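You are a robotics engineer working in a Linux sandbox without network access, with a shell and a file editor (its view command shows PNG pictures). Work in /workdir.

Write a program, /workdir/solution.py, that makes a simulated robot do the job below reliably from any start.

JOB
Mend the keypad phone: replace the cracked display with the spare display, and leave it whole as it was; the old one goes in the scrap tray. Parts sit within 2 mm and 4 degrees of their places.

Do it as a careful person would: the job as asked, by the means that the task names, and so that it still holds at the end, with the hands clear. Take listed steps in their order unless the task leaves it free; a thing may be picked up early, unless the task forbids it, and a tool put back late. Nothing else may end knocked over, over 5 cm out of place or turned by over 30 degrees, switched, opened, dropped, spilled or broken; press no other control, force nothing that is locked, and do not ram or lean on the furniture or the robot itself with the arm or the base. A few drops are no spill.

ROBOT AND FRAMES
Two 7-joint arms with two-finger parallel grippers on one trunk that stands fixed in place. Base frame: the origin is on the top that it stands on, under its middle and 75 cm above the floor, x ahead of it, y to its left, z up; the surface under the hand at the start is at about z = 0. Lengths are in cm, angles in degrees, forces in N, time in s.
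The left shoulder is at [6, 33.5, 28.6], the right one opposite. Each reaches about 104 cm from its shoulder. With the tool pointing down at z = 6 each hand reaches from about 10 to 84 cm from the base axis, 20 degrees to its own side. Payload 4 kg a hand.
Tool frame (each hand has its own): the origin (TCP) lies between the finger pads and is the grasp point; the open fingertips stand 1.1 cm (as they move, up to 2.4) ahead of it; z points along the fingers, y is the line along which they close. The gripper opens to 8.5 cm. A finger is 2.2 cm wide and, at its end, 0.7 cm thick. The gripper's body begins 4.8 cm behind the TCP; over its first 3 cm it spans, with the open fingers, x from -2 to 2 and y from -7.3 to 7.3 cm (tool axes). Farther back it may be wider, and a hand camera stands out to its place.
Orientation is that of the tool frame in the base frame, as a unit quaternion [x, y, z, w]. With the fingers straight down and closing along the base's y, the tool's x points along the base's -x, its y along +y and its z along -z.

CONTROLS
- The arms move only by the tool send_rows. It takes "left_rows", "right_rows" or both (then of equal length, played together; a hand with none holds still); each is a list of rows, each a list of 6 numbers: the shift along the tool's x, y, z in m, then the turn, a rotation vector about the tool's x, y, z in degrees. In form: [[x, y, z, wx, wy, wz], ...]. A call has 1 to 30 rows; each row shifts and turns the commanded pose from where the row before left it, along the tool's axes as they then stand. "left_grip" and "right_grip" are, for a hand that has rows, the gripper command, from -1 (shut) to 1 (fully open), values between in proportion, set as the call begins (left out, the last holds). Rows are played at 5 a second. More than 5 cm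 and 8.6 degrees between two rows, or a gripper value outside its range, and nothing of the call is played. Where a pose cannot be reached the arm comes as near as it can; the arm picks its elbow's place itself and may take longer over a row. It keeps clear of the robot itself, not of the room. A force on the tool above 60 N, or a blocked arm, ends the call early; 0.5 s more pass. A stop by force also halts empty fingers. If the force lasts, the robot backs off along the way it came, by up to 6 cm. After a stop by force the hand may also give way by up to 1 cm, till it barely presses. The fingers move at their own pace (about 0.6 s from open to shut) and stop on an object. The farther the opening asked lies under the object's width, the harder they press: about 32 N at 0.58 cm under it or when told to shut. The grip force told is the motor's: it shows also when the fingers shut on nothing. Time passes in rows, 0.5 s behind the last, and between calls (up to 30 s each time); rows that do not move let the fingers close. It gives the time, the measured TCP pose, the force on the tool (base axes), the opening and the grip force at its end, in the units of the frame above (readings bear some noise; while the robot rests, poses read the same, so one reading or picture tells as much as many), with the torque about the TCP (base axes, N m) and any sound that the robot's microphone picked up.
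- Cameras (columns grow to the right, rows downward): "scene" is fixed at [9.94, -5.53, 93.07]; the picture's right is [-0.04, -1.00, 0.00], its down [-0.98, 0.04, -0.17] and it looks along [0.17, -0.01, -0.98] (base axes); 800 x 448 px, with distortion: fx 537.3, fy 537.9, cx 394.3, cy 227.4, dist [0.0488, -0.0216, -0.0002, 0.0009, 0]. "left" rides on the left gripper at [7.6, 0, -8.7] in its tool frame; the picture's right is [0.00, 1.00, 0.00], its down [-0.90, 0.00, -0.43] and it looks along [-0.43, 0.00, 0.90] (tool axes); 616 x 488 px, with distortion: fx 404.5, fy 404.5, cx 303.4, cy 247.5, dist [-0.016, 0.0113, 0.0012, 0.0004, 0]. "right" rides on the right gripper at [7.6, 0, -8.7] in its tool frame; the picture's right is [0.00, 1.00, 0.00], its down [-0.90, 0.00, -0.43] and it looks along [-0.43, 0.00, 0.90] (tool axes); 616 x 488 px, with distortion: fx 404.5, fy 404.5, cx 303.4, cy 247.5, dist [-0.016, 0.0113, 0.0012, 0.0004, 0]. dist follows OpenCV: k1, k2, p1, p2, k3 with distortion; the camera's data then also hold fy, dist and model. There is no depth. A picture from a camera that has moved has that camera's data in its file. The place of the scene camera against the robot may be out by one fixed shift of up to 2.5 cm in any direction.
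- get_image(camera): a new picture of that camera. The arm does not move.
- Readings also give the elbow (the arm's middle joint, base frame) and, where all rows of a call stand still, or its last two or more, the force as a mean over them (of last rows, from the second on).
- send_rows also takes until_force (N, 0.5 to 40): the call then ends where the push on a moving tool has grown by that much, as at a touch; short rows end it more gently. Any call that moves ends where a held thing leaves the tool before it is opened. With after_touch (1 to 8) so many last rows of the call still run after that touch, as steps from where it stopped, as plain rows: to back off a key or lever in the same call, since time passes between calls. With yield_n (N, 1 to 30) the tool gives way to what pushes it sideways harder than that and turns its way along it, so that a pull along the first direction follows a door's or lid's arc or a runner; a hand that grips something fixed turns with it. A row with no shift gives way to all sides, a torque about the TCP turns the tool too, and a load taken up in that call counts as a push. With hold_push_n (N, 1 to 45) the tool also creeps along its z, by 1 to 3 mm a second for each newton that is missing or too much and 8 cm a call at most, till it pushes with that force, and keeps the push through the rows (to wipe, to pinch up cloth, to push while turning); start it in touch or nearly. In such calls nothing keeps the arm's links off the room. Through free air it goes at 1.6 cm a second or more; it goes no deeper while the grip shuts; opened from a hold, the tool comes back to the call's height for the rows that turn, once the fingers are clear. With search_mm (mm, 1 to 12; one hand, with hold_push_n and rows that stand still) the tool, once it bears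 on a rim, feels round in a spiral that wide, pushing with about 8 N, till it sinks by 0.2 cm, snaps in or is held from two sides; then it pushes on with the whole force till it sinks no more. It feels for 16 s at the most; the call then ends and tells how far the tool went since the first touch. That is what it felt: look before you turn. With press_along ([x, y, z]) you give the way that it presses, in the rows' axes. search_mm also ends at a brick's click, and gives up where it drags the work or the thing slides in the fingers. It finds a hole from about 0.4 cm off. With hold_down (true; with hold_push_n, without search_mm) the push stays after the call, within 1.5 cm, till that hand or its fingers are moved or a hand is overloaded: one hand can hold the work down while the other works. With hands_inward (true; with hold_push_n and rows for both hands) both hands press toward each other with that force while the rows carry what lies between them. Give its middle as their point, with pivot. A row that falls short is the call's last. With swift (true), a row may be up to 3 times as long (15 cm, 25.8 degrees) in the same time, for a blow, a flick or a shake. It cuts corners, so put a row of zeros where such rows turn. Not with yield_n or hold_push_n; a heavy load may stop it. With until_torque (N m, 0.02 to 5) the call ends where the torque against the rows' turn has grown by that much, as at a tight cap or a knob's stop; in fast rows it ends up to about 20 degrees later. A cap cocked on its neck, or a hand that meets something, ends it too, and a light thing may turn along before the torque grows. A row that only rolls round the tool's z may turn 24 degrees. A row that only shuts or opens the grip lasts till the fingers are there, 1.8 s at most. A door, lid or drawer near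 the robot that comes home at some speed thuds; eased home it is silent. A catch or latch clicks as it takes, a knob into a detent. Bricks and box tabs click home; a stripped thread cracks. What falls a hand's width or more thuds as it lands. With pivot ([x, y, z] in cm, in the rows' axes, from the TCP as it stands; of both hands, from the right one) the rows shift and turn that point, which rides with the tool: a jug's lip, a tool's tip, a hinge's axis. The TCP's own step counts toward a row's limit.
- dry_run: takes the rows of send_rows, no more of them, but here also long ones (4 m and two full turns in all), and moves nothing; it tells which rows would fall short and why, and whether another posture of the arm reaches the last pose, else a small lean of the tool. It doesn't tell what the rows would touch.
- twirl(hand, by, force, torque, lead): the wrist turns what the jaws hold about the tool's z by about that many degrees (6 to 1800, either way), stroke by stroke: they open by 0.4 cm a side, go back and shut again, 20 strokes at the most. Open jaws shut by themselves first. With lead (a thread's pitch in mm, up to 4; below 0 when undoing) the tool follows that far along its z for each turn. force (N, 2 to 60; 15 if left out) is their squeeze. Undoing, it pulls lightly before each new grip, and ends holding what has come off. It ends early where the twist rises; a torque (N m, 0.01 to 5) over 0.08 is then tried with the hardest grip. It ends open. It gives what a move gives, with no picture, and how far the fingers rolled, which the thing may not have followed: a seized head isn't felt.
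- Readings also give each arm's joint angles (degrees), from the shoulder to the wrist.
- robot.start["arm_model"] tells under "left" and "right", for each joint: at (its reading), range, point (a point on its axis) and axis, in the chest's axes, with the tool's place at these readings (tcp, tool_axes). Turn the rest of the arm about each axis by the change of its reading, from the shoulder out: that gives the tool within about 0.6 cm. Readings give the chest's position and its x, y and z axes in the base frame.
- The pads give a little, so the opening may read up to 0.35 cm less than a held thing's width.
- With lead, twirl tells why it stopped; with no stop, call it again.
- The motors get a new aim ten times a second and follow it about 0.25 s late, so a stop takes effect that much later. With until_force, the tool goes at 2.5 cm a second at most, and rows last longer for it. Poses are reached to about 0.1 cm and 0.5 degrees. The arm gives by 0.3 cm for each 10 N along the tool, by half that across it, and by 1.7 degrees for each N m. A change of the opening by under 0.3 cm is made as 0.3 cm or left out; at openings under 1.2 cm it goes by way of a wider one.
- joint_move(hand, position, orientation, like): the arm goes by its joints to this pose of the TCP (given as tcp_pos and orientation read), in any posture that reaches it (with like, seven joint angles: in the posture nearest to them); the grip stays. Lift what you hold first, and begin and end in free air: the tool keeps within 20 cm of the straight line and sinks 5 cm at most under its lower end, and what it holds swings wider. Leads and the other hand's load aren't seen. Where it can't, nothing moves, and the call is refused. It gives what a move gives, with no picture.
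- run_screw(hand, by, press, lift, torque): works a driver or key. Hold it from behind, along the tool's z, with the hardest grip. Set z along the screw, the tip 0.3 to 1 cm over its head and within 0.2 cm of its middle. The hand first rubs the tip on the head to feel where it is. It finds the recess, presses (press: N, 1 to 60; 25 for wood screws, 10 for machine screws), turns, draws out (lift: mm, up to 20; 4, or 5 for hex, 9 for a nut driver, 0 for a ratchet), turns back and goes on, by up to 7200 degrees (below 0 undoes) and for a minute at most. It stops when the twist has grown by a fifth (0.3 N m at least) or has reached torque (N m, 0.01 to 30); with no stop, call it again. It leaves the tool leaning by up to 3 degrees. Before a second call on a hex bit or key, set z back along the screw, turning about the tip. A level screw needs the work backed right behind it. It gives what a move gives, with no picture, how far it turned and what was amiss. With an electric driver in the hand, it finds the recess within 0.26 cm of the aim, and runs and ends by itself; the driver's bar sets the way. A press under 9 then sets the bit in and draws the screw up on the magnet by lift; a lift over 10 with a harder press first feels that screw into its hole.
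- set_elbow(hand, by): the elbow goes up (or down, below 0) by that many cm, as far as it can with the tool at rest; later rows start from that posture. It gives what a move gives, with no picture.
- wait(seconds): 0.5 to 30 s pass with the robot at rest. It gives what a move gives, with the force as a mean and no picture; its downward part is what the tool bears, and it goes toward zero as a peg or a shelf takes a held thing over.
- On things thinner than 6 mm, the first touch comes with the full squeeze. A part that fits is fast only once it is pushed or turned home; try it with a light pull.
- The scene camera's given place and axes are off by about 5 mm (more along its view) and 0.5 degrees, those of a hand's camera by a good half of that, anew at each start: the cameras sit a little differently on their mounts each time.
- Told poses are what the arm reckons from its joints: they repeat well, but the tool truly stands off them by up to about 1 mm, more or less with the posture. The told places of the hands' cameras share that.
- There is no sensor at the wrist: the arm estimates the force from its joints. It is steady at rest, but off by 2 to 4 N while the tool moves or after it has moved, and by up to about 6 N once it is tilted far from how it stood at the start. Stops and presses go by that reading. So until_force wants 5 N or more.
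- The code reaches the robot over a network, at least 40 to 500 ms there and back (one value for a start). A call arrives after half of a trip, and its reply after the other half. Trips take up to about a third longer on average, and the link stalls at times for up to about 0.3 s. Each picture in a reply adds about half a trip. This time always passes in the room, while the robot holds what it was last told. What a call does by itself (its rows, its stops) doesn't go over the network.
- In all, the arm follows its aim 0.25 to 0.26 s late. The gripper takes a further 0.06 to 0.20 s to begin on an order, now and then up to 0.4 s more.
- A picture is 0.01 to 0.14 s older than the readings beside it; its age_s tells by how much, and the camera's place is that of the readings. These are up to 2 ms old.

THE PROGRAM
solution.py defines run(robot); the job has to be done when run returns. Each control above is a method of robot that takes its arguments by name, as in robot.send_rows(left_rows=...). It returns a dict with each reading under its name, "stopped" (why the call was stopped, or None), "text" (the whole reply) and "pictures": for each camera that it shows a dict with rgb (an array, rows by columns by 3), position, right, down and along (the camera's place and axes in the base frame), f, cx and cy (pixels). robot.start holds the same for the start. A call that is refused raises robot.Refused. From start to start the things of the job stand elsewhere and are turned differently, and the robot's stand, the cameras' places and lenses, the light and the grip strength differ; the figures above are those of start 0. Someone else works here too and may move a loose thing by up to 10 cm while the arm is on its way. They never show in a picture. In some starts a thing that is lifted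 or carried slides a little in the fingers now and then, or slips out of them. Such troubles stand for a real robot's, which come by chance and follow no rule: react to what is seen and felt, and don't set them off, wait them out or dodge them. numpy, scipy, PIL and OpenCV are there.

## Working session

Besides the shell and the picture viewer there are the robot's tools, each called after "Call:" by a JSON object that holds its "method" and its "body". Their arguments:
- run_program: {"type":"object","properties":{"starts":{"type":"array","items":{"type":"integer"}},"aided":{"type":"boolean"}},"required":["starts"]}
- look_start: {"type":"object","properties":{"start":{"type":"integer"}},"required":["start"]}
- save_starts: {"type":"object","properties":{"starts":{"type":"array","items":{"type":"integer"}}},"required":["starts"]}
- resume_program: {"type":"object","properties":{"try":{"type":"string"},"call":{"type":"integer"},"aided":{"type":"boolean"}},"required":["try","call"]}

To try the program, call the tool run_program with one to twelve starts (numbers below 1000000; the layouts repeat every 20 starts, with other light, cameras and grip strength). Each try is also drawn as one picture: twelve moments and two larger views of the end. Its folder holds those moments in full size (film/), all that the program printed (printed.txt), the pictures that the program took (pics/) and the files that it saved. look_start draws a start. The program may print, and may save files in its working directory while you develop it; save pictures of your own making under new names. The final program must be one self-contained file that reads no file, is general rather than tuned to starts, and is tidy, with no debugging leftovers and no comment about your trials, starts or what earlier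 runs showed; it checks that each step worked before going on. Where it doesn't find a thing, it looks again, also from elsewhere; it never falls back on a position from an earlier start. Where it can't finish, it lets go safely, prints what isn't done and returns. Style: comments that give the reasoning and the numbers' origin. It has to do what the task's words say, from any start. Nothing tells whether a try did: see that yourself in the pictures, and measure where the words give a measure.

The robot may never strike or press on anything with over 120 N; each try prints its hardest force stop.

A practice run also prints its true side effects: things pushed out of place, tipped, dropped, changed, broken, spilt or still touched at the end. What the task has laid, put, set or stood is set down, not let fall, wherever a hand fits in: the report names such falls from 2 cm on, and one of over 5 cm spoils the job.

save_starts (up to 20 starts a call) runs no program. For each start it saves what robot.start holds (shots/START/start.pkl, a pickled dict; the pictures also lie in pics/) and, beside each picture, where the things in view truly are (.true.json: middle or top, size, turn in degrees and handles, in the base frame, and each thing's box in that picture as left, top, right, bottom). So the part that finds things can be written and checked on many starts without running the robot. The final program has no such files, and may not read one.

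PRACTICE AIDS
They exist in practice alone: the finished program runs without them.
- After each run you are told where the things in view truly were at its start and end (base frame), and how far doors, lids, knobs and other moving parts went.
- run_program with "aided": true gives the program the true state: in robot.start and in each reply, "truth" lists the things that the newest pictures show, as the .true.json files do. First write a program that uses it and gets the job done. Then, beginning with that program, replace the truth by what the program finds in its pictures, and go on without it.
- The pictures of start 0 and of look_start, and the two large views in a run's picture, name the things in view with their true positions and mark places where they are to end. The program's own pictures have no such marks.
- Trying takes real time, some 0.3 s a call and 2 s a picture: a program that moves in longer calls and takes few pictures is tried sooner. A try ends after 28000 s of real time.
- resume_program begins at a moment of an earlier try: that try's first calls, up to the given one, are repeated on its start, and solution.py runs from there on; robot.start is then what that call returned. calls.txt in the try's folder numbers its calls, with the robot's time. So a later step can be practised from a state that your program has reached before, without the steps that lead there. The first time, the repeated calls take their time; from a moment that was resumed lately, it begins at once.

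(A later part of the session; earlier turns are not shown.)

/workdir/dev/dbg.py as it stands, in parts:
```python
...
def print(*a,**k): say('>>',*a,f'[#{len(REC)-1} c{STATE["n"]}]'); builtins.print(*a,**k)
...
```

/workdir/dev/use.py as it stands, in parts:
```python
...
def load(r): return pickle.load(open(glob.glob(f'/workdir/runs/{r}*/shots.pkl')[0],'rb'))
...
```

```bash
cd /workdir; for s in 0 2 13; do echo == $s; awk '/STEP fit the spare/{f=1} /STEP fit the bezel/{f=0} f' runs/021_start$s/log.txt | grep -E "located|at grip|gripped|hold|TOUCH|CHECK" | awk '/hold/{if(++n>2)next} /TOUCH/{if(++m>4&&m<24||m>27)next} {print}' | cut -c1-130 | head -18;  done; for s in 0 13; do grep -E "TOUCH [kbc]|CHECK|pushed|pressed|snap|stretch|calib" runs/021_start$s/log.txt; done; tail -22 runs/021_start19/log.txt | head -12
```

```text
== 0
  located spare display [26.527 11.361  1.498  0.228  0.36   4.769] TRUE [26.5, 11.3, 1.3] 4 t0
  at grip [ 0.005 -0.101  0.018 -0.234  0.105  0.068] False [0.7 0.7 0.8]
  gripped 3.6 31.1 [ 0.9 -1.5  1.7]
  hold [ 0.015 -0.002  0.12  -2.492  0.329  0.455] 3.6 TRUE [26.5, 11.3, 3.8] 5 t4
  hold [ 0.027 -0.001  0.107 -2.516  0.145  0.417] 3.6 TRUE [31.5, -5.0, 3.9] 0 t1
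  TOUCH spare display 0.038 [0.379 0.394 0.357 0.373] True
  TOUCH spare display 0.037 [0.345 0.326 0.364 0.345] True
  TOUCH spare display 0.074 [0.348 0.36  0.366 0.378] True
  TOUCH spare display 0.05 [0.359 0.37  0.344 0.354] True
  TOUCH spare display 0.067 [0.347 0.341 0.365 0.359] True
  TOUCH spare display 0.059 [0.356 0.361 0.331 0.336] True
  TOUCH spare display 0.059 [0.336 0.32  0.35  0.333] True
  TOUCH spare display 0.058 [0.347 0.363 0.354 0.37 ] True
  located spare display [31.543 -4.994  2.367  0.577  0.254 -0.044] TRUE [31.5, -5.0, 2.2] 0 t0
  CHECK spare display 0.021 [ 0.008 -0.009  0.022  0.005]
== 2
  located spare display [33.128  9.045  1.453 -0.374  0.008 20.881] TRUE [33.1, 9.1, 1.3] 21 t0
  at grip [-0.104 -0.013  0.103 -0.071 -0.246  0.262] False [ 0.  -0.9  0.5]
  gripped 3.59 27.9 [ 0.  -1.1  0.7]
  hold [-0.114 -0.006  0.191 -3.021  0.425  0.008] 3.59 TRUE [33.2, 9.1, 3.7] 21 t3
  hold [-0.104 -0.006  0.177 -2.993  0.248 -0.021] 3.59 TRUE [31.6, -5.0, 4.0] 0 t0
  TOUCH spare display 0.022 [0.462 0.469 0.454 0.461] True
  TOUCH spare display 0.032 [0.457 0.461 0.448 0.452] True
  TOUCH spare display 0.011 [0.447 0.446 0.454 0.453] True
  TOUCH spare display 0.021 [0.451 0.448 0.459 0.456] True
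  TOUCH spare display 0.097 [0.444 0.429 0.459 0.444] True
  TOUCH spare display 0.059 [0.445 0.455 0.442 0.453] True
  TOUCH spare display 0.074 [0.452 0.46  0.449 0.457] True
  TOUCH spare display 0.054 [0.44  0.424 0.449 0.434] True
== 13
  located spare display [15.109  6.651  1.512 -0.011  0.132 19.774] TRUE [15.1, 6.6, 1.3] 20 t0
  at grip [-0.025 -0.021  0.072 -0.319 -0.172  0.19 ] False [-0.4  0.8  0.8]
  gripped 3.6 40.4 [-0.5  0.7  1.2]
  hold [-0.019  0.004  0.06  -1.444 -0.011  0.136] 3.6 TRUE [15.1, 6.7, 3.7] 20 t1
  hold [-0.014  0.004  0.054 -1.404 -0.003  0.145] 3.6 TRUE [26.6, -5.0, 3.6] 0 t0
  TOUCH spare display 0.169 [0.181 0.168 0.177 0.164] True
  TOUCH spare display 0.077 [0.278 0.286 0.298 0.305] True
  TOUCH spare display 0.101 [0.306 0.302 0.272 0.268] True
  TOUCH spare display 0.047 [0.271 0.284 0.289 0.302] True
  TOUCH spare display 0.061 [0.283 0.294 0.274 0.285] True
  TOUCH spare display 0.064 [0.27  0.279 0.262 0.271] True
  TOUCH spare display 0.044 [0.263 0.258 0.293 0.288] True
  TOUCH spare display 0.043 [0.293 0.304 0.282 0.293] True
  located spare display [26.554 -4.99   2.346 -0.001 -0.175  0.188] TRUE [26.5, -5.0, 2.2] 0 t0
  CHECK spare display 0.032 [-0.002 -0.     0.001  0.003]
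  calibrate [ 0.127  0.095 -0.128 -0.025  0.001  0.008] 0.78
  calibrate [ 0.129  0.097 -0.129 -0.027  0.003  0.009] 0.87
  stretch [1.009 0.96 ] 3.64 30.8
  CHECK spare display 0.021 [ 0.008 -0.009  0.022  0.005]
  TOUCH bezel 0.036 [0.14  0.114 0.13  0.104] True
    < heard: snap >
  pushed [ 0.039 -0.007 -0.168 -0.229 -0.118  0.033]
  CHECK bezel 0.013 [-0.003 -0.014  0.006 -0.005]
  stretch [1.002 0.957] 3.64 30.2
  TOUCH keypad 0.076 [0.12  0.112 0.086 0.078] True
  TOUCH keypad 0.045 [0.062 0.056 0.076 0.07 ] True
  CHECK keypad 0.04 [-0.02  -0.021 -0.002 -0.003]
  TOUCH cover 0.043 [0.124 0.151 0.128 0.155] True
    < heard: snap >
  pushed [ 0.014  0.027 -0.1    0.309 -0.133 -0.212]
  CHECK cover 0.049 [ 0.007 -0.017 -0.026 -0.049]
  calibrate [-0.149 -0.08  -0.156 -0.022 -0.005  0.016] 0.61
  calibrate [-0.148 -0.077 -0.157 -0.028 -0.003  0.017] 0.68
  stretch [1.001 0.956] 3.64 39.8
  CHECK spare display 0.032 [-0.002 -0.     0.001  0.003]
  TOUCH bezel 0.042 [0.081 0.1   0.109 0.128] True
    < heard: snap >
  pushed [ 0.068  0.013 -0.036  0.137 -0.665 -0.146]
  CHECK bezel 0.009 [-0.001  0.02  -0.002  0.019]
  stretch [1.    0.952] 3.64 39.1
  TOUCH keypad 0.024 [0.058 0.063 0.036 0.04 ] True
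  CHECK keypad 0.014 [0.    0.005 0.004 0.009]
  TOUCH cover 0.047 [0.152 0.159 0.14  0.147] True
    < heard: snap >
  pushed [-0.041  0.022  0.03   0.079 -0.171  0.03 ]
  CHECK cover 0.009 [ 0.013  0.014 -0.037 -0.036]
    #25 c100 DISPLAY ['0.96/0.96', '0.96/0.96', '0.18/0.81']
  hold [ 0.    -0.007 -0.132 -0.022  0.518 -0.056] 3.6 TRUE [31.4, -10.0, 3.6] 0 t1
    #26 c102 DISPLAY ['0.97/0.96', '0.97/0.96', '0.97/0.96']
  hold [ 0.002 -0.008 -0.133  0.07   0.432 -0.047] 3.6 TRUE [32.0, -31.3, 3.5] 0 t1
    #26 c102 TRAY ['0.97/0.75', '0.37/0.77', '0.18/0.71']
  lowered True [ 0.086 -0.069  0.043 -0.275  0.089  0.022] [ 0.5 -1.7  0.9]
>> put the cracked display in the scrap tray: the hand ended 1.0 cm and 0 degrees short of its aim [#26 c109]
STEP put the cracked display in the scrap tray [call 109 t 141.9]
>> put the cracked display in the scrap tray: the hand ended 1.0 cm and 0 degrees short of its aim [#26 c113]
STEP put the cracked display in the scrap tray [call 113 t 145.8]
>> put the cracked display in the scrap tray: the hand ended 1.0 cm and 0 degrees short of its aim [#26 c117]
STEP put the cracked display in the scrap tray [call 117 t 149.7]
```

```bash
cd /workdir; grep -n "stopped" runs/021_start19/log.txt | head -3; ls runs/021_start19/film | tail -3; python3 -c "
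from PIL import Image
i=Image.open('runs/021_start19/film.png'); i.crop((0,400,1280,1000)).save('/tmp/a.png')"
```

```text
09_133s.png
10_158s.png
11_173s.png
```

View /tmp/a.png

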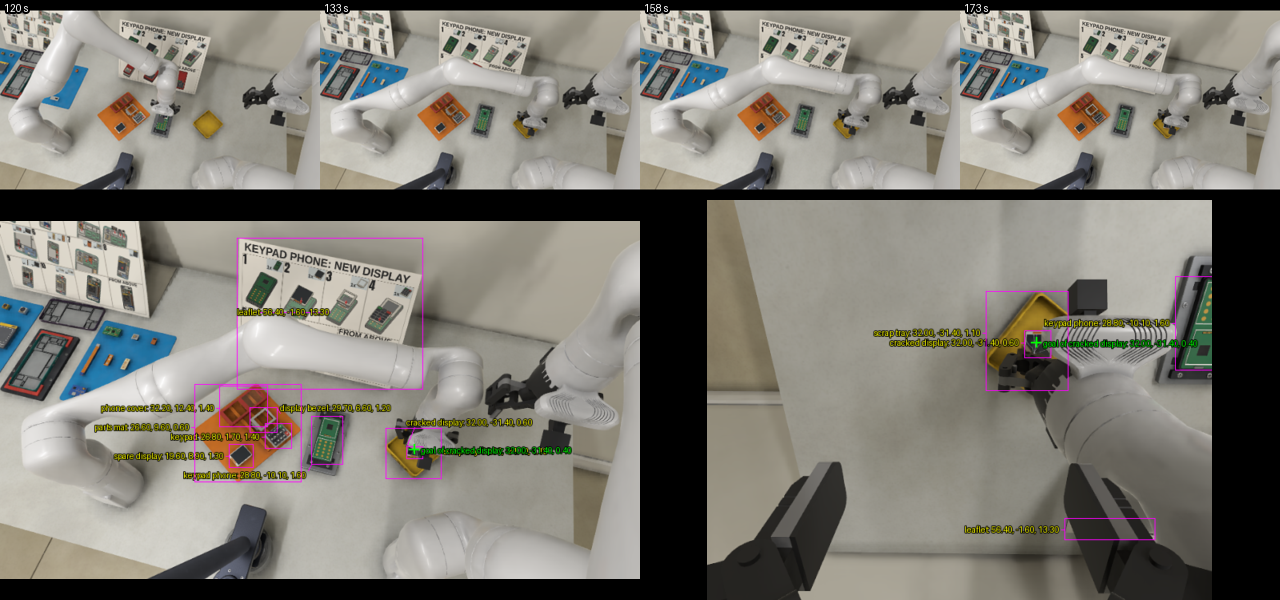

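```bash
cd /workdir; python3 - <<'E'
import pickle,numpy as np
s=pickle.load(open('shots/19/start.pkl','rb')); m=s['arm_model']['left']
print({k:(v if k!='joints' else '') for k,v in m.items()})
for j in m['joints']: print(j)
P=np.array([j['point'] for j in m['joints']]); t=np.array(m['tcp'])
print(np.linalg.norm(P[1]-P[3]),np.linalg.norm(P[3]-P[5]),np.linalg.norm(P[5]-t), s['chest position'] if 'chest position' in s else [k for k in s])
for z in (3,5.6,6.5,10): print(z,np.linalg.norm(np.array([32,-31.3,z+np.linalg.norm(P[5]-t)])-[6,33.5,28.6]))
E
```

```text
{'at': [14.3, 35.89, -28.56, 60.88, 16.39, 86.86, 141.05], 'range': [[-175.0, 175.0], [-126.0, 126.0], [-175.0, 175.0], [2.0, 145.0], [-175.0, 175.0], [-117.0, 117.0], [-175.0, 175.0]], 'point': [[6.0, 33.0, -12.83], [6.13, 33.52, 0.0], [18.24, 31.09, 17.05], [29.82, 27.56, 34.27], [45.6, 13.98, 33.29], [53.81, 7.3, 32.7], [53.81, 7.32, 15.95]], 'axis': [[0.0, 0.0, -1.0], [0.2471, 0.969, 0.0], [0.5681, -0.1448, 0.8101], [0.5923, 0.7555, -0.2802], [0.7756, -0.6287, -0.0557], [0.6298, 0.7768, 0.0016], [0.0004, 0.0018, -1.0]], 'slides': [False, False, False, False, False, False, False], 'tcp': [53.81, 7.34, 1.75], 'tool_axes': [[-1.0, 0.0015, -0.0004], [0.0015, 1.0, 0.0018], [0.0004, 0.0018, -1.0]]}Traceback (most recent call last):
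  File "<stdin>", line 4, in <module>
KeyError: 'joints'
```

```bash
cd /workdir && ls && wc -l src/* && cat src/a_head.py src/b_models.py src/c_things.py
```

```text
__pycache__
dev
pics
runs
shots
solution.py
src
start0
   61 src/a_head.py
   69 src/b_models.py
  111 src/c_things.py
  263 src/d_view.py
  144 src/e_hand.py
  396 src/f_job.py
 1044 total
"""Mend the keypad phone: swap its cracked display for the spare one.

The phone is a stack: display, bezel (snaps on; its tongue lies under the
keypad), keypad, cover (snaps on).  The parts come off from the top and wait on
the parts mat, the cracked display goes into the scrap tray, and the stack is
built up again on the spare.

The seats leave only about 0.6 mm of play, far less than the cameras' errors.  So
every part has a drawn model that is fitted to the hand camera's picture, and a
part is steered onto its seat by where it and the phone lie in the same picture.

Lengths are in cm, angles in degrees, forces in N; a pose is a 4 x 4 matrix.
"""
import cv2
import numpy as np
from scipy.spatial.transform import Rotation


# ------------------------------------------------------------------ poses

def shift(x=0.0, y=0.0, z=0.0):
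    pose = np.eye(4)
    pose[:3, 3] = x, y, z
    return pose


def turn(x=0.0, y=0.0, z=0.0):
    """A turn about the origin, given as a rotation vector."""
    pose = np.eye(4)
    pose[:3, :3] = Rotation.from_rotvec([x, y, z], degrees=True).as_matrix()
    return pose


def inverse(pose):
    return np.linalg.inv(pose)


def carry(pose, points):
    return np.asarray(points, float) @ pose[:3, :3].T + pose[:3, 3]


def angles(pose):
    return Rotation.from_matrix(pose[:3, :3]).as_rotvec(degrees=True)


def yaw_of(pose):
    return np.degrees(np.arctan2(-pose[0, 1], pose[1, 1]))


def tilt_of(pose):
    return np.degrees(np.arccos(np.clip(abs(pose[2, 2]), 0, 1)))


def levelled(pose):
    return shift(*pose[:3, 3]) @ turn(z=yaw_of(pose))


def ramp(value, low, high):
    return np.clip((value - low) / (high - low), 0, 1)


# ------------------------------------------------------------------ what things look like

HUES = {"red": 2, "orange": 26, "yellow": 46, "green": 143}
COLOURS = list(HUES) + ["light", "dark", "any"]


def colour_shares(rgb):
    """How well each pixel fits each of COLOURS, from 0 to 1; the bare table is rgb (1, 1, 1)."""
    hsv = cv2.cvtColor(np.maximum(rgb, 1e-3).astype(np.float32), cv2.COLOR_RGB2HSV)
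    hue, saturation, value = np.moveaxis(hsv, -1, 0)
    vivid = ramp(saturation, 0.25, 0.45) * ramp(value, 0.12, 0.25)
    shares = [vivid * np.exp(-(((hue - own + 180) % 360 - 180) / (40 if name == "green" else 14)) ** 2)
              for name, own in HUES.items()]
    bright = ramp(value, 0.35, 0.6)
    return np.stack(shares + [(1 - vivid) * bright, (1 - vivid) * (1 - bright), np.ones_like(hue)])


class Model:
    """A thing's looks in its own frame (x along it, z = 0 on its top): edges, spots and patches of colour."""

    def __init__(self, length, width, height, slack=1.5):
        self.length, self.width, self.height = length, width, height
        self.slack = slack                  # px by which a true edge may miss the drawn one
        self.edges = np.zeros((0, 12))      # place, along, outward, wall's depth, inner and outer colour
        self.spots = np.zeros((0, 6))       # place, half length and width of its window, colour channel
        self.patches = np.zeros((0, 4))     # place, colour
        self.solids = [(-length / 2, length / 2, -width / 2, width / 2)]    # what hides the things under it

    def edge(self, start, end, outward, inner, outer="any", wall=0.0):
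        """A straight edge.  Where the wall under it faces the camera, the wall's foot is the outline."""
        start, end = np.array(start, float), np.array(end, float)
        length = np.linalg.norm(end - start)
        count = int(np.clip(length / 0.2, 2, 24))
        rows = [[*(start + (end - start) * (i + 0.5) / count), *((end - start) / length), *outward,
                 wall, COLOURS.index(inner), COLOURS.index(outer)] for i in range(count)]
        self.edges = np.vstack([self.edges, rows])

    def box(self, near, far, half, z, inner, outer="any", wall=0.0, corner=0.2, hole=False, sides="nfrl"):
        """The near, far, right and left edge of a rectangle or a hole, without its corners."""
        out = -1 if hole else 1
        for side, x, way in (("n", near, -out), ("f", far, out)):
            if side in sides:
                self.edge((x, corner - half, z), (x, half - corner, z), (way, 0, 0), inner, outer, wall)
        for side, y, way in (("r", -half, -out), ("l", half, out)):
            if side in sides:
                self.edge((near + corner, y, z), (far - corner, y, z), (0, way, 0), inner, outer, wall)

    def spot(self, place, half_length, half_width, channel):
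        self.spots = np.vstack([self.spots, [*place, half_length, half_width, channel]])

    def patch(self, xs, ys, colour, z=0.0):
        self.patches = np.vstack([self.patches, [[x, y, z, COLOURS.index(colour)] for x in xs for y in ys]])

    def add(self, other, pose):
        """Take in another model that lies level at a pose in this one's frame."""
        for kind in ("edges", "spots", "patches"):
            rows = getattr(other, kind).copy()
            rows[:, :3] = carry(pose, rows[:, :3])
            setattr(self, kind, np.vstack([getattr(self, kind), rows]))
        return self

    def corners(self):
        return block((-self.length / 2, self.length / 2), (-self.width / 2, self.width / 2), (-self.height, 0))


def block(xs, ys, zs):
    return np.array([[x, y, z] for x in xs for y in ys for z in zs], float)


# The figures below were measured on hand camera pictures of each part from several sides.  A
# part's x points from the keypad end of the phone (near) to its display end (far).

def draw_cover():
    cover = Model(11.6, 5.0, 0.8)
    cover.box(-5.80, 5.80, 2.484, -0.07, "red", wall=0.8, corner=0.8)
    cover.box(-4.948, -0.327, 1.939, 0.0, "red", hole=True)             # window for the keys
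    cover.box(0.791, 4.808, 1.959, 0.0, "red", wall=0.17, hole=True)    # window with the glass
    cover.patch((-5.35, 0.0, 0.5, 5.1), (-1.5, -0.9, 0.9, 1.5), "red")
    cover.patch((-4, -2, 2, 4), (-2.2, 2.2), "red")
    cover.solids = [(-5.8, -4.9, -2.5, 2.5), (-0.3, 0.8, -2.5, 2.5), (4.8, 5.8, -2.5, 2.5),
                    (-5.8, 5.8, -2.5, -2.0), (-5.8, 5.8, 2.0, 2.5)]
    return cover


def draw_keypad():
    keypad = Model(5.3, 4.2, 0.72)
    signs = [[(-1.848, -1.275), (-1.847, 0.009), (-1.744, 1.292)],      # centroid of each key's white sign
             [(-0.917, -1.278), (-0.922, 0.008), (-0.869, 1.286)],
             [(0.001, -1.269), (0.012, 0.005), (-0.005, 1.274)],
             [(0.928, -1.291), (0.922, 0.001), (0.901, 1.290)],
             [(1.884, -1.270), (1.860, 0.025), (1.882, 1.285)]]
    for row in range(-2, 3):
        for column in range(-1, 2):
            x, y = 0.9 * row, 1.3 * column
            colour = ("red", "dark", "green")[column + 1] if row == 2 else "dark"
            keypad.spot((*signs[row + 2][column + 1], 0.0), 0.33, 0.42, 2)
            keypad.patch([x], [y - 0.42, y + 0.42], colour)
            if abs(row) == 2:
                end = 2.267 * row / 2
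                keypad.edge((end, y - 0.42, -0.06), (end, y + 0.42, -0.06), (row / 2, 0, 0), colour, "light", 0.21)
            if column:
                side = 1.875 * column
                keypad.edge((x - 0.22, side, -0.06), (x + 0.22, side, -0.06), (0, column, 0), colour, "light", 0.21)
    for colour, y in (("red", -1.3), ("green", 1.3)):                   # these tell which way round it lies
        keypad.patch((1.6, 2.1), (y - 0.42, y + 0.42), colour)
    keypad.patch((-2.47, 2.55), (-1.6, -0.8, 0, 0.8, 1.6), "light", z=-0.38)        # its white base
    keypad.patch((-1.35, -0.45, 0.45, 1.35), (-2.02, 2.02), "light", z=-0.38)
    return keypad


def draw_bezel():
    bezel = Model(5.05, 4.3, 0.44)
    bezel.box(-2.524, 2.524, 2.173, 0.0, "light", sides="frl")          # its bright walls mirror what is near
    bezel.box(-1.742, 1.984, 1.589, 0.0, "light", hole=True)
    bezel.edge((-3.03, -0.95, -0.4), (-3.03, 0.95, -0.4), (-1, 0, 0), "light")      # the tongue
    bezel.patch((-2.8, -2.3, -1.95, 2.25), (-0.8, 0, 0.8), "light")
    bezel.patch((-1.5, 0, 1.5), (-1.88, 1.88), "light")
    bezel.solids = [(-3.05, 2.55, -2.2, 2.2)]
    return bezel


def draw_display():
    """Its outline is left out: in the phone the seat's white rim runs right beside it."""
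    display = Model(4.4, 3.6, 0.39)
    display.box(-1.784, 2.080, 1.638, 0.0, "dark", "light")             # the screen
    display.box(-2.137, -1.889, 0.9, 0.0, "orange", "light", corner=0.1, sides="nf")    # the tab
    display.patch((-1.2, 0, 1.5), (-1.1, 0.3, 1.1), "dark")
    display.patch([-2.01], (-0.6, -0.3, 0, 0.3, 0.6), "orange")
    display.patch([-2.0], (-1.5, -1.2, 1.2, 1.5), "light")
    return display


def draw_board(pads):
    """The phone's green board; its frame is the phone's.  Without pads: only what shows beside a keypad."""
    board = Model(11.9, 5.0, 0.95)
    board.box(-5.591, 5.591, 2.25, -0.107, "green", "dark", corner=0.4, sides="n")
    board.box(-5.346, 5.346, 2.2, 0.066, "light", "green", wall=0.066, corner=0.3, sides="n")
    if pads:
        board.box(-5.263, -0.4, 2.129, 0.066, "light", "green", wall=0.066, corner=0.3, hole=True, sides="nrl")
        for x in -2.822 + 0.9 * np.arange(-2, 3):
            for y in (-1.3, 0, 1.3):
                board.spot((x, y, 0.0), 0.42, 0.42, 0)
                board.patch([x], [y], "yellow")
            board.patch([x], (-0.65, 0.65), "green")
    return board


def draw_mat():
    mat = Model(20.0, 18.0, 0.3, slack=3)
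    mat.box(-10, 10, 9, 0.0, "orange", wall=0.2, corner=1.0)
    for x in RIBS:                                                      # these tell which way round it lies
        mat.box(x - 0.4, x + 0.4, 8, RIB_HEIGHT, "orange", "orange", corner=0.5, sides="nf")
    mat.patch((-9, -2, 9), (-8, -4, 0, 4, 8), "orange")
    return mat


def draw_tray():
    tray = Model(11.0, 10.0, 2.2, slack=5)
    tray.box(-5.5, 5.5, 5.0, 0.0, "yellow", wall=2.1, corner=1.0)
    tray.patch((-3.5, 0, 3.5), (-3, 0, 3), "yellow", z=-1.8)
    return tray


def draw_fingers():
    """The outline of the fully open pads in the tool frame: 2.2 wide, tips 1.1 ahead of the TCP."""
    fingers = Model(2.2, 8.5, 3.73)
    for side in (-1, 1):
        y = 4.25 * side
        fingers.edge((0.6, y, 1.1), (-0.6, y, 1.1), (0, 0, 1), "dark")
        fingers.edge((-1.1, y, 0.5), (-1.1, y, -2.5), (-1, 0, 0), "dark")
        fingers.edge((0.951, y + 0.05 * side, 0.951), (0.951, y + 0.66 * side, 0.951), (1, 0, 1), "dark")
        fingers.edge((-1.1, y + 0.03 * side, -2.632), (-1.1, y + 0.3 * side, -2.632), (-1, 0, -1), "dark")
    return fingers


RIBS, RIB_HEIGHT = (0.5, 3.2, 5.9), 0.75
COVER, KEYPAD, BEZEL, DISPLAY = draw_cover(), draw_keypad(), draw_bezel(), draw_display()
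MAT, TRAY, FINGERS = draw_mat(), draw_tray(), draw_fingers()
```

```bash
cd /workdir && cat src/d_view.py src/e_hand.py
```

```text
# ------------------------------------------------------------------ finding things in a picture

class View:
    """One picture with its camera's pose, and which of its pixels are not hidden."""

    def __init__(self, picture, camera=None):
        if camera is None:
            camera = shift(*picture["position"])
            axes = np.column_stack([picture["right"], picture["down"], picture["along"]])
            camera[:3, :3] = Rotation.from_matrix(axes).as_matrix()
        self.picture, self.camera = picture, camera
        rgb = cv2.GaussianBlur(picture["rgb"].astype(np.float32), (0, 0), 0.6)
        # The grey table gives the camera's brightness and colour cast.
        value = rgb.max(axis=2)
        grey = (rgb.min(axis=2) > 0.72 * value) & (value > 0.5 * np.percentile(value, 95))
        self.rgb = rgb / np.median(rgb[grey], axis=0)
        self.free = np.ones(value.shape, np.float32)

    def project(self, points):
        local = carry(inverse(self.camera), points)
        depth = np.maximum(local[..., 2], 0.5)
        x, y = np.clip(local[..., 0] / depth, -2, 2), np.clip(local[..., 1] / depth, -2, 2)
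        k1, k2, p1, p2, k3 = self.picture["dist"]
        r2 = np.minimum(x * x + y * y, 1.2)
        scale = 1 + r2 * (k1 + r2 * (k2 + r2 * k3))
        x, y = (x * scale + 2 * p1 * x * y + p2 * (r2 + 2 * x * x),
                y * scale + 2 * p2 * x * y + p1 * (r2 + 2 * y * y))
        return np.stack([self.picture["f"] * x + self.picture["cx"],
                         self.picture["fy"] * y + self.picture["cy"]], axis=-1)

    def hide(self, points):
        """Leave out the pixels behind a convex body, from now on."""
        cv2.fillConvexPoly(self.free, cv2.convexHull(self.project(points).round().astype(np.int32)), 0)

    def sample(self, pixels):
        """The colours at a 2-d array of pixels, and which of them can be seen."""
        pixels = pixels.astype(np.float32)
        return (cv2.remap(self.rgb, pixels, None, cv2.INTER_CUBIC, borderMode=cv2.BORDER_REPLICATE),
                cv2.remap(self.free, pixels, None, cv2.INTER_NEAREST) > 0.5)

    def plan(self, frame, half_x, half_y, cell):
        """The plane z = 0 of a frame as seen from straight above; rows follow x, columns y."""
        xs, ys = (cell * np.arange(-round(half / cell), round(half / cell) + 1) for half in (half_x, half_y))
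        grid = np.stack([*np.meshgrid(xs, ys, indexing="ij"), np.zeros((len(xs), len(ys)))], axis=-1)
        return self.sample(self.project(carry(frame, grid)))


def match_edges(view, model, pose, reach):
    """For each edge point in sight: its place, the way across it in the picture, where along
    that way the picture has such an edge (within reach, px), and how clear that edge is."""
    edges = model.edges
    eye = carry(inverse(pose), view.camera[:3, 3])
    places = edges[:, :3].copy()
    places[:, 2] -= edges[:, 9] * (np.sum((eye - places) * edges[:, 6:9], axis=1) > 0)
    pixels = view.project(carry(pose, places))
    along = view.project(carry(pose, places + 0.05 * edges[:, 3:6])) - pixels
    along /= np.linalg.norm(along, axis=1, keepdims=True) + 1e-9
    across = along[:, ::-1] * [1, -1]
    outward = view.project(carry(pose, places + 0.05 * edges[:, 6:9])) - pixels
    across *= np.sign(np.sum(across * outward, axis=1, keepdims=True))

    steps = np.arange(-reach - 2.5, reach + 2.6, 0.5)
    line = pixels[:, None] + steps[:, None] * across[:, None]
    rgb, seen = view.sample(line)
    rgb = (rgb + sum(view.sample(line + 1.5 * way * along[:, None])[0] for way in (-1, 1))) / 3
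    shares, rows = colour_shares(rgb), np.arange(len(edges))
    inner, outer = shares[edges[:, 10].astype(int), rows], shares[edges[:, 11].astype(int), rows]
    outer = np.where(edges[:, 11:] == COLOURS.index("any"), 1 - 0.6 * inner, outer)
    # An edge is a peak of the colour's slope, with the right colours 2 px to either side.
    slope = np.linalg.norm(rgb[:, 5:-3] - rgb[:, 3:-5], axis=2)
    contrast = slope / (rgb[:, 4:-4].mean(axis=2) + 0.2)
    clear = contrast / (contrast + 0.08) * (0.15 + 0.85 * inner[:, :-8]) * (0.15 + 0.85 * outer[:, 8:])
    before, here, after = slope[:, :-2], slope[:, 1:-1], slope[:, 2:]
    peak = (here > before) & (here >= after) & seen[:, 1:-9] & seen[:, 9:-1]
    clear = clear[:, 1:-1] * peak
    best = np.argmax(clear * np.exp(-0.5 * (steps[5:-5] / max(reach, 1)) ** 2), axis=1)
    before, here, after = before[rows, best], here[rows, best], after[rows, best]
    offset = steps[5:-5][best] + 0.25 * np.clip((after - before) / (2 * here - before - after + 1e-9), -1, 1)
    middle = len(steps) // 2
    shown = seen[:, middle - 4] & seen[:, middle + 4]
    return (places[shown], across[shown], (np.sum(pixels * across, axis=1) + offset)[shown],
            clear[rows, best][shown])


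def spot_centroids(view, model, pose):
    """For each bright spot in sight: its place, where on the model it shows, and how clear it is."""
    spots = model.spots
    steps = np.linspace(-1, 1, 21)
    grid = np.stack([*np.meshgrid(steps, steps), np.zeros((21, 21))], axis=-1).reshape(-1, 3)
    window = spots[:, None, :3] + grid * np.c_[spots[:, 3:5], np.zeros(len(spots))][:, None]
    rgb, seen = view.sample(view.project(carry(pose, window)))
    value = rgb[np.arange(len(spots)), :, spots[:, 5].astype(int)]
    low, high = np.percentile(value, [15, 98], axis=1, keepdims=True)
    weight = ramp((value - low) / (high - low + 1e-6), 0.25, 0.75)
    centroid = np.sum(weight[..., None] * window, axis=1) / (weight.sum(axis=1, keepdims=True) + 1e-9)
    clear = ramp((high / (low + 0.05))[:, 0], 1.2, 1.7)
    shown = seen.all(axis=1)
    return spots[shown, :3], centroid[shown], clear[shown]


def match_spots(view, model, pose):
    """Matches like those of edges: each spot gives one across and one along the picture."""
    places, centroids, clear = spot_centroids(view, model, pose)
    return (np.repeat(places, 2, axis=0), np.tile(np.eye(2), (len(places), 1)),
            view.project(carry(pose, centroids)).ravel(), np.repeat(clear, 2))


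def squeezed(view, model, pose):
    """A rubber part's model, redrawn from its spots while it is gripped but still lies at a known pose.

    The grip makes it about 4 % narrower, which would be taken for 0.5 cm more distance."""
    for _ in range(3):
        places, centroids, _ = spot_centroids(view, model, pose)
        if len(places) < 9:
            break
        stretch, offset = np.transpose([np.polyfit(places[:, i], centroids[:, i], 1) for i in (0, 1)])
        model = Model(model.length, model.width, model.height).add(model, np.diag([*stretch, 1, 1]))
        pose = pose @ shift(*offset)
    return model


class Fit:
    """A model's pose in a picture, with the shares of it that are in sight and that match."""

    NUDGES = [move(*(0.01 * axis)) for move in (shift, turn) for axis in np.eye(3)]
    SPOT_WORTH = 3.0    # a spot averages over about as many pixels as three edge points

    def __init__(self, view, model, guess, spread, reaches=(9, 6, 4, 3, 2)):
        """spread: how far the pose may be from the guess, along and about its own axes."""
        self.pose, self.sight, self.match = guess, 0.0, 0.0
        for reach in reaches:
            places, ways, found, clear = match_edges(view, model, self.pose, reach)
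            worth = np.ones(len(found))
            if len(model.spots):
                spots = match_spots(view, model, self.pose)
                places, ways, found, clear = map(np.concatenate, zip((places, ways, found, clear), spots))
                worth = np.append(worth, np.full(len(spots[2]), self.SPOT_WORTH))
            if len(found) < 12:
                return

            def misses(pose):
                return np.sum(view.project(carry(pose, places)) * ways, axis=1) - found

            # Least squares that trust a match the less the farther it misses.
            for slack in (reach / 1.5, reach / 3, reach / 4):
                miss = misses(self.pose)
                slopes = np.column_stack([(misses(self.pose @ nudge) - miss) / 0.01 for nudge in self.NUDGES])
                weight = worth * clear / (1 + (miss / slack) ** 2) ** 2
                strayed = inverse(guess) @ self.pose
                strayed, hold = np.append(strayed[:3, 3], angles(strayed)), 1 / np.square(spread)
                step = -np.linalg.solve(slopes.T @ (slopes * weight[:, None]) + np.diag(hold),
                                        slopes.T @ (weight * miss) + hold * strayed)
                self.pose = self.pose @ shift(*step[:3]) @ turn(*step[3:])
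        self.sight = worth.sum() / (len(model.edges) + 2 * self.SPOT_WORTH * len(model.spots))
        # Lengthwise edges also match a pose that is off lengthwise, so the worse direction counts.
        hit = worth * ramp(clear, 0.03, 0.15) * ramp(abs(misses(self.pose)), model.slack, model.slack / 2)
        ends = view.project(carry(self.pose, [[0, 0, 0], [1, 0, 0]]))
        lengthwise = abs(ways @ (ends[1] - ends[0])) > 0.7 * np.linalg.norm(ends[1] - ends[0])
        self.match = min(hit[group].sum() / (worth[group].sum() + 1) for group in (lengthwise, ~lengthwise))
        if len(model.patches):
            rgb, seen = view.sample(view.project(carry(self.pose, model.patches[:, :3]))[None])
            shares = colour_shares(rgb)[model.patches[:, 3].astype(int), 0, np.arange(len(model.patches))]
            self.match *= ramp((shares[seen[0]].sum() + 0.5) / (seen.sum() + 1), 0.1, 0.5)


def scan(view, model, guess, radius, swing, count):
    """The likeliest poses in the plane of a guess, within a radius and a swing in yaw of it."""
    size = np.hypot(model.length, model.width) / 2
    cell = max(0.1, radius / 150, size / 60)
    margin, span = int(1.3 * size / cell) + 3, int(radius / cell)
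    half = (margin + span) * cell
    rgb, seen = view.plan(guess, half, half, cell / 2)
    rgb, seen = cv2.GaussianBlur(rgb, (0, 0), 0.9)[::2, ::2], seen[::2, ::2]
    shares = colour_shares(rgb)
    slope_x, slope_y = np.gradient(rgb, axis=(0, 1)) / (rgb.mean(axis=2, keepdims=True) + 0.2)
    layers = {}

    def layer(inner, outer=None, way=None):
        """How well each cell shows a colour, or an edge that faces one of 16 ways.  Hidden cells count a little."""
        if (inner, outer, way) not in layers:
            score = shares[inner]
            if way is not None:
                x, y = np.cos(way * np.pi / 8), np.sin(way * np.pi / 8)
                contrast = np.maximum(np.linalg.norm(x * slope_x + y * slope_y, axis=2)
                                      - 0.7 * np.linalg.norm(y * slope_x - x * slope_y, axis=2), 0)
                beyond = 1 - 0.6 * score if COLOURS[outer] == "any" else shares[outer]
                aside = np.round([1.3 * x, 1.3 * y]).astype(int)
                score = (contrast / (contrast + 0.05) * (0.15 + 0.85 * np.roll(score, aside, (0, 1)))
                         * (0.15 + 0.85 * np.roll(beyond, -aside, (0, 1))))
                score = cv2.blur(cv2.dilate(score.astype(np.float32), np.ones((3, 3))), (3, 3))
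            layers[inner, outer, way] = np.where(seen, score, 0.25).astype(np.float32)
        return layers[inner, outer, way]

    edges, patches = model.edges[::1 + len(model.edges) // 70], model.patches
    eye = carry(inverse(guess), view.camera[:3, 3])
    stride = np.degrees(2 * cell / size)
    best, best_yaw = np.zeros((2, 2 * span + 1, 2 * span + 1), np.float32)
    for yaw in stride * np.arange(-int(swing / stride), int(swing / stride) + 1):
        places = carry(turn(z=yaw), np.vstack([edges[:, :3], patches[:, :3]]))
        places += (eye - places) * (places[:, 2:] / (places[:, 2:] - eye[2]))    # as seen on the plane
        cells = np.clip(np.round(places[:, :2] / cell).astype(int) + margin, 0, 2 * margin)
        ways = np.round((np.arctan2(edges[:, 7], edges[:, 6]) + np.radians(yaw)) * 8 / np.pi).astype(int) % 16
        keys = [*zip(*edges[:, 10:].astype(int).T, ways), *zip(patches[:, 3].astype(int))]
        total = np.zeros_like(best)
        for (row, column), key in zip(cells, keys):
            total += layer(*key)[row:row + len(best), column:column + len(best)]
        best_yaw[total > best] = yaw
        best = np.maximum(best, total)
    poses = []
    while len(poses) < count and best.max() > 0:
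        row, column = np.unravel_index(best.argmax(), best.shape)
        poses.append(guess @ shift((row - span) * cell, (column - span) * cell) @ turn(z=best_yaw[row, column]))
        cv2.circle(best, (int(column), int(row)), int(0.3 * size / cell), 0, -1)
    return poses


GOOD_MATCH = 0.62   # a right pose matches 0.75 to 1, a wrong one about 0.5 or less
LEVEL = (1, 1, 0.3, 0.5, 0.5, 10)       # spreads for a thing that lies flat at about the guessed height
LOOSE = (1, 1, 1, 15, 15, 10)           # and for one that may lie anyhow


def find(view, model, guess, radius, swing, spread=LOOSE, sight=0.45, rises=(0,), accept=None):
    """The model's pose near a guess (or that much higher), or None."""
    def fitted(seeds, **options):
        fits = [Fit(view, model, seed, spread, **options) for seed in seeds]
        return [fit for fit in fits if fit.sight > sight and (accept is None or accept(view, fit.pose))]

    def rank(fit):
        return fit.match + 0.2 * fit.sight

    count = 1 if radius < 1 else 3
    seeds = [scan(view, model, shift(z=rise) @ guess, radius, swing, count) for rise in rises]
    fits = fitted(sum(seeds, []))
    if radius < 3:      # where the guess is good, a short reach keeps the fit off the neighbours' edges
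        fits += fitted([guess, seeds[0][0]], reaches=(3, 2, 2))
    fits.sort(key=rank, reverse=True)
    if spread is LOOSE and not (fits and fits[0].match > 0.75):
        # A thing that leans, or lies higher or lower than guessed, looks stretched in the guess's plane.
        planes = []
        for centre in [fit.pose for fit in fits[:1] if fit.match > 0.25] + [poses[0] for poses in seeds]:
            sightline = view.camera[:3, 3] - centre[:3, 3]
            planes += [centre @ turn(*lean) for lean in ((0, 15), (0, -15), (15, 0), (-15, 0))]
            planes += [shift(*(sightline * step)) @ centre for step in (-0.06, 0.06)]
        fits += fitted(scan(view, model, plane, 0.9, 10, 1)[0] for plane in planes)
    fits.sort(key=rank, reverse=True)
    note("    find", [f"{f.match:.2f}/{f.sight:.2f}" for f in fits[:3]], view=view, model=model, fits=fits)  #D
    return fits[0].pose if fits and fits[0].match > GOOD_MATCH else None


def crack_share(view, pose):
    """The share of a display's screen that thin bright lines cover."""
    rgb, seen = view.plan(pose @ shift(0.15), 1.6, 1.3, 0.04)
    lines = cv2.morphologyEx(rgb.max(axis=2), cv2.MORPH_TOPHAT, np.ones((9, 9)))
    return np.sum((lines > 0.12) & seen) / (seen.sum() + 1)


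def is_bare(view, pose, half_x, half_y):
    """Whether a rectangle is in sight and of one even colour; soft shadows don't count."""
    rgb, seen = view.plan(pose, half_x, half_y, 0.1)
    rgb = np.log(cv2.GaussianBlur(rgb, (0, 0), 1.5).clip(0) + 0.1)
    return seen.all() and np.linalg.norm(np.gradient(rgb, axis=(0, 1)), axis=0).max() < 0.04


# ------------------------------------------------------------------ the hand

class Trouble(Exception):
    """A step went wrong; another attempt may put it right."""


DOWN = turn(y=180)      # fingers straight down, closing along y, the camera on the robot's side
OPEN = 8.5
TOUCH = 6.0             # the arm's force reading is off by up to 4 N while it moves


def tip_reach(width):
    """How far the fingertips stand ahead of the TCP at an opening (measured by touching the table)."""
    return np.interp(width, [0, 2, 3.6, 4.2, 5, 6, 7, OPEN], [2.44, 2.44, 2.32, 2.25, 2.11, 1.92, 1.66, 1.1])


def apart(a, b):
    """The distance and the angle between two poses."""
    between = inverse(a) @ b
    return np.linalg.norm(between[:3, 3]), np.linalg.norm(angles(between))


class Hand:
    def __init__(self, robot, side):
        self.robot, self.side = robot, side
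        self.load = None        # the part that it holds
        self.hold = None        # and that part's pose in the tool frame
        self.heard = ""
        self.read(robot.start)
        self.aim = self.tool    # the commanded pose, from which the next rows go on
        self.mount = inverse(self.tool) @ View(robot.start["pictures"][side]).camera

    def read(self, reply):
        self.tool = shift(*reply[self.side + "_tcp_pos"])
        self.tool[:3, :3] = Rotation.from_quat(reply[self.side + "_orientation"]).as_matrix()
        self.width = reply[self.side + "_grip_width"]
        self.squeeze = reply[self.side + "_finger_force"]
        self.force = np.array(reply[self.side + "_ft_force"])
        self.stopped = reply["stopped"] or ""
        if self.stopped:
            self.aim = self.tool
        self.heard += " ".join(line for line in reply["text"].splitlines() if line.startswith("heard"))
        if self.load and not self.grips(self.load):
            part, self.load = self.load, None
            part.pose, part.sure = self.tool @ self.hold, False
            raise Trouble(f"the {part.name} slipped out of the fingers")

    def grips(self, part):
        """Empty fingers close on to the opening asked, and stop pressing."""
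        return self.squeeze > 5 and self.width > part.width - 0.4

    def send(self, rows, **options):
        try:
            self.read(self.robot.send_rows(**{self.side + "_rows": rows}, **options))
        except self.robot.Refused as refusal:
            raise Trouble(f"a move was refused: {refusal}")

    def rows(self, target, step):
        """A straight way to a target; a row may go 5 cm and 8.6 degrees."""
        way = inverse(self.aim) @ target
        distance, angle = apart(self.aim, target)
        count = max(1, int(np.ceil(distance / step)), int(np.ceil(angle / 8)))
        spin = angles(way) / count
        return [[*map(float, carry(turn(*(-i * spin)), way[:3, 3]) / count / 100), *map(float, spin)]
                for i in range(count)]

    def move(self, target, step=4.0, touch=None, width=None):
        """One go toward a target; with touch, it ends at that much added force.  Tells if it was stopped."""
        options = {} if touch is None else {"until_force": touch}
        if width is not None:
            options[self.side + "_grip"] = 2 * width / OPEN - 1
        rows, self.aim = self.rows(target, step), target
        for first in range(0, len(rows), 30):
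            self.send(rows[first:first + 30], **options)
            if self.stopped:
                note("    stopped:", self.stopped[-70:], self.tool[:3, 3], self.force) if "as much" not in self.stopped else 0  #D
                return True
        # The arm ends up to 0.6 mm and 0.25 degrees off its aim, differently each time; correcting
        # all of that would only make it hunt.  Where it ends far off, the aim has been set back to it.
        distance, angle = apart(target, self.tool)
        way, share = inverse(target) @ self.tool, 1.0 if distance > 0.2 or angle > 1 else 0.3
        self.aim = target @ shift(*(share * way[:3, 3])) @ turn(*(share * angles(way)))
        return False

    def go(self, target, step=4.0, within=0.3, width=None):
        """Move through free air and make sure of arriving."""
        for _ in range(4):
            stopped = self.move(target, step, width=width)
            distance, angle = apart(self.tool, target)
            if distance < within and angle < 2:
                return
            if stopped and "left the tool" not in self.stopped:
                break
        if distance > 0.4 or angle > 2:
            raise Trouble(f"the hand ended {distance:.1f} cm and {angle:.0f} degrees short of its aim")

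    def set_width(self, width):
        self.send([[0.0] * 6], **{self.side + "_grip": 2 * width / OPEN - 1})

    def reaches(self, target):
        try:
            return "every row" in self.robot.dry_run(**{self.side + "_rows": self.rows(target, 4.0)[:30]})["text"]
        except self.robot.Refused:
            return False

    def lifted(self, pose, floor, width=OPEN):
        """A tool pose, raised as far as needed for the fingertips and the load to be above a floor."""
        width = min(width, self.width)
        points = block((-1.1, 1.1), (-width / 2 - 0.7, width / 2 + 0.7), [tip_reach(width)])
        if self.load:
            points = np.vstack([points, carry(self.hold, self.load.model.corners())])
        return shift(z=max(0.0, floor - carry(pose, points)[:, 2].min())) @ pose

    def rise(self, floor, width=OPEN, step=4.0):
        above = self.lifted(self.tool, floor, width)
        if apart(self.tool, above)[0] > 0.15:
            self.go(above, step)

    def travel(self, target, floor, width=None):
        """Up, then across to a target (or to above it), keeping over a floor; the opening changes on the way."""
        narrowest = OPEN if width is None else width
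        self.rise(floor, narrowest)
        self.go(self.lifted(target, floor, narrowest), width=width)

    def look(self):
        picture = self.robot.get_image(camera=self.side)["pictures"][self.side]
        view = View(picture, self.tool @ self.mount)
        tip, half = tip_reach(self.width), self.width / 2
        for side in (-1, 1):        # the pads, and the links behind them
            view.hide(carry(self.tool, block((-1.13, 1.13), side * (half + np.array([0, 0.8])), (tip, tip - 3.8))))
            view.hide(carry(self.tool, np.vstack([
                block((-0.8, 0.8), side * (half + np.array([0.3, 1.6])), [tip - 1]),
                block((-1.7, 1.1), side * (half + np.array([0.3, 3.2])), [tip - 6])])))
        note(view=view, hand=self)  #D
        return view

    def seen_mount(self, view):
        """The camera sits up to 7 mm off its told place.  A picture of the open fingers tells where."""
        view = View(view.picture, view.camera)
        fit = Fit(view, FINGERS, self.tool, (0.5, 0.5, 0.5, 0.1, 0.1, 0.1), (24, 16, 10, 6, 4, 3, 2))
        note("  calibrate", show(inverse(self.tool) @ fit.pose), round(fit.match, 2))  #D
        return inverse(fit.pose) @ view.camera if fit.match > 0.55 else None
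```

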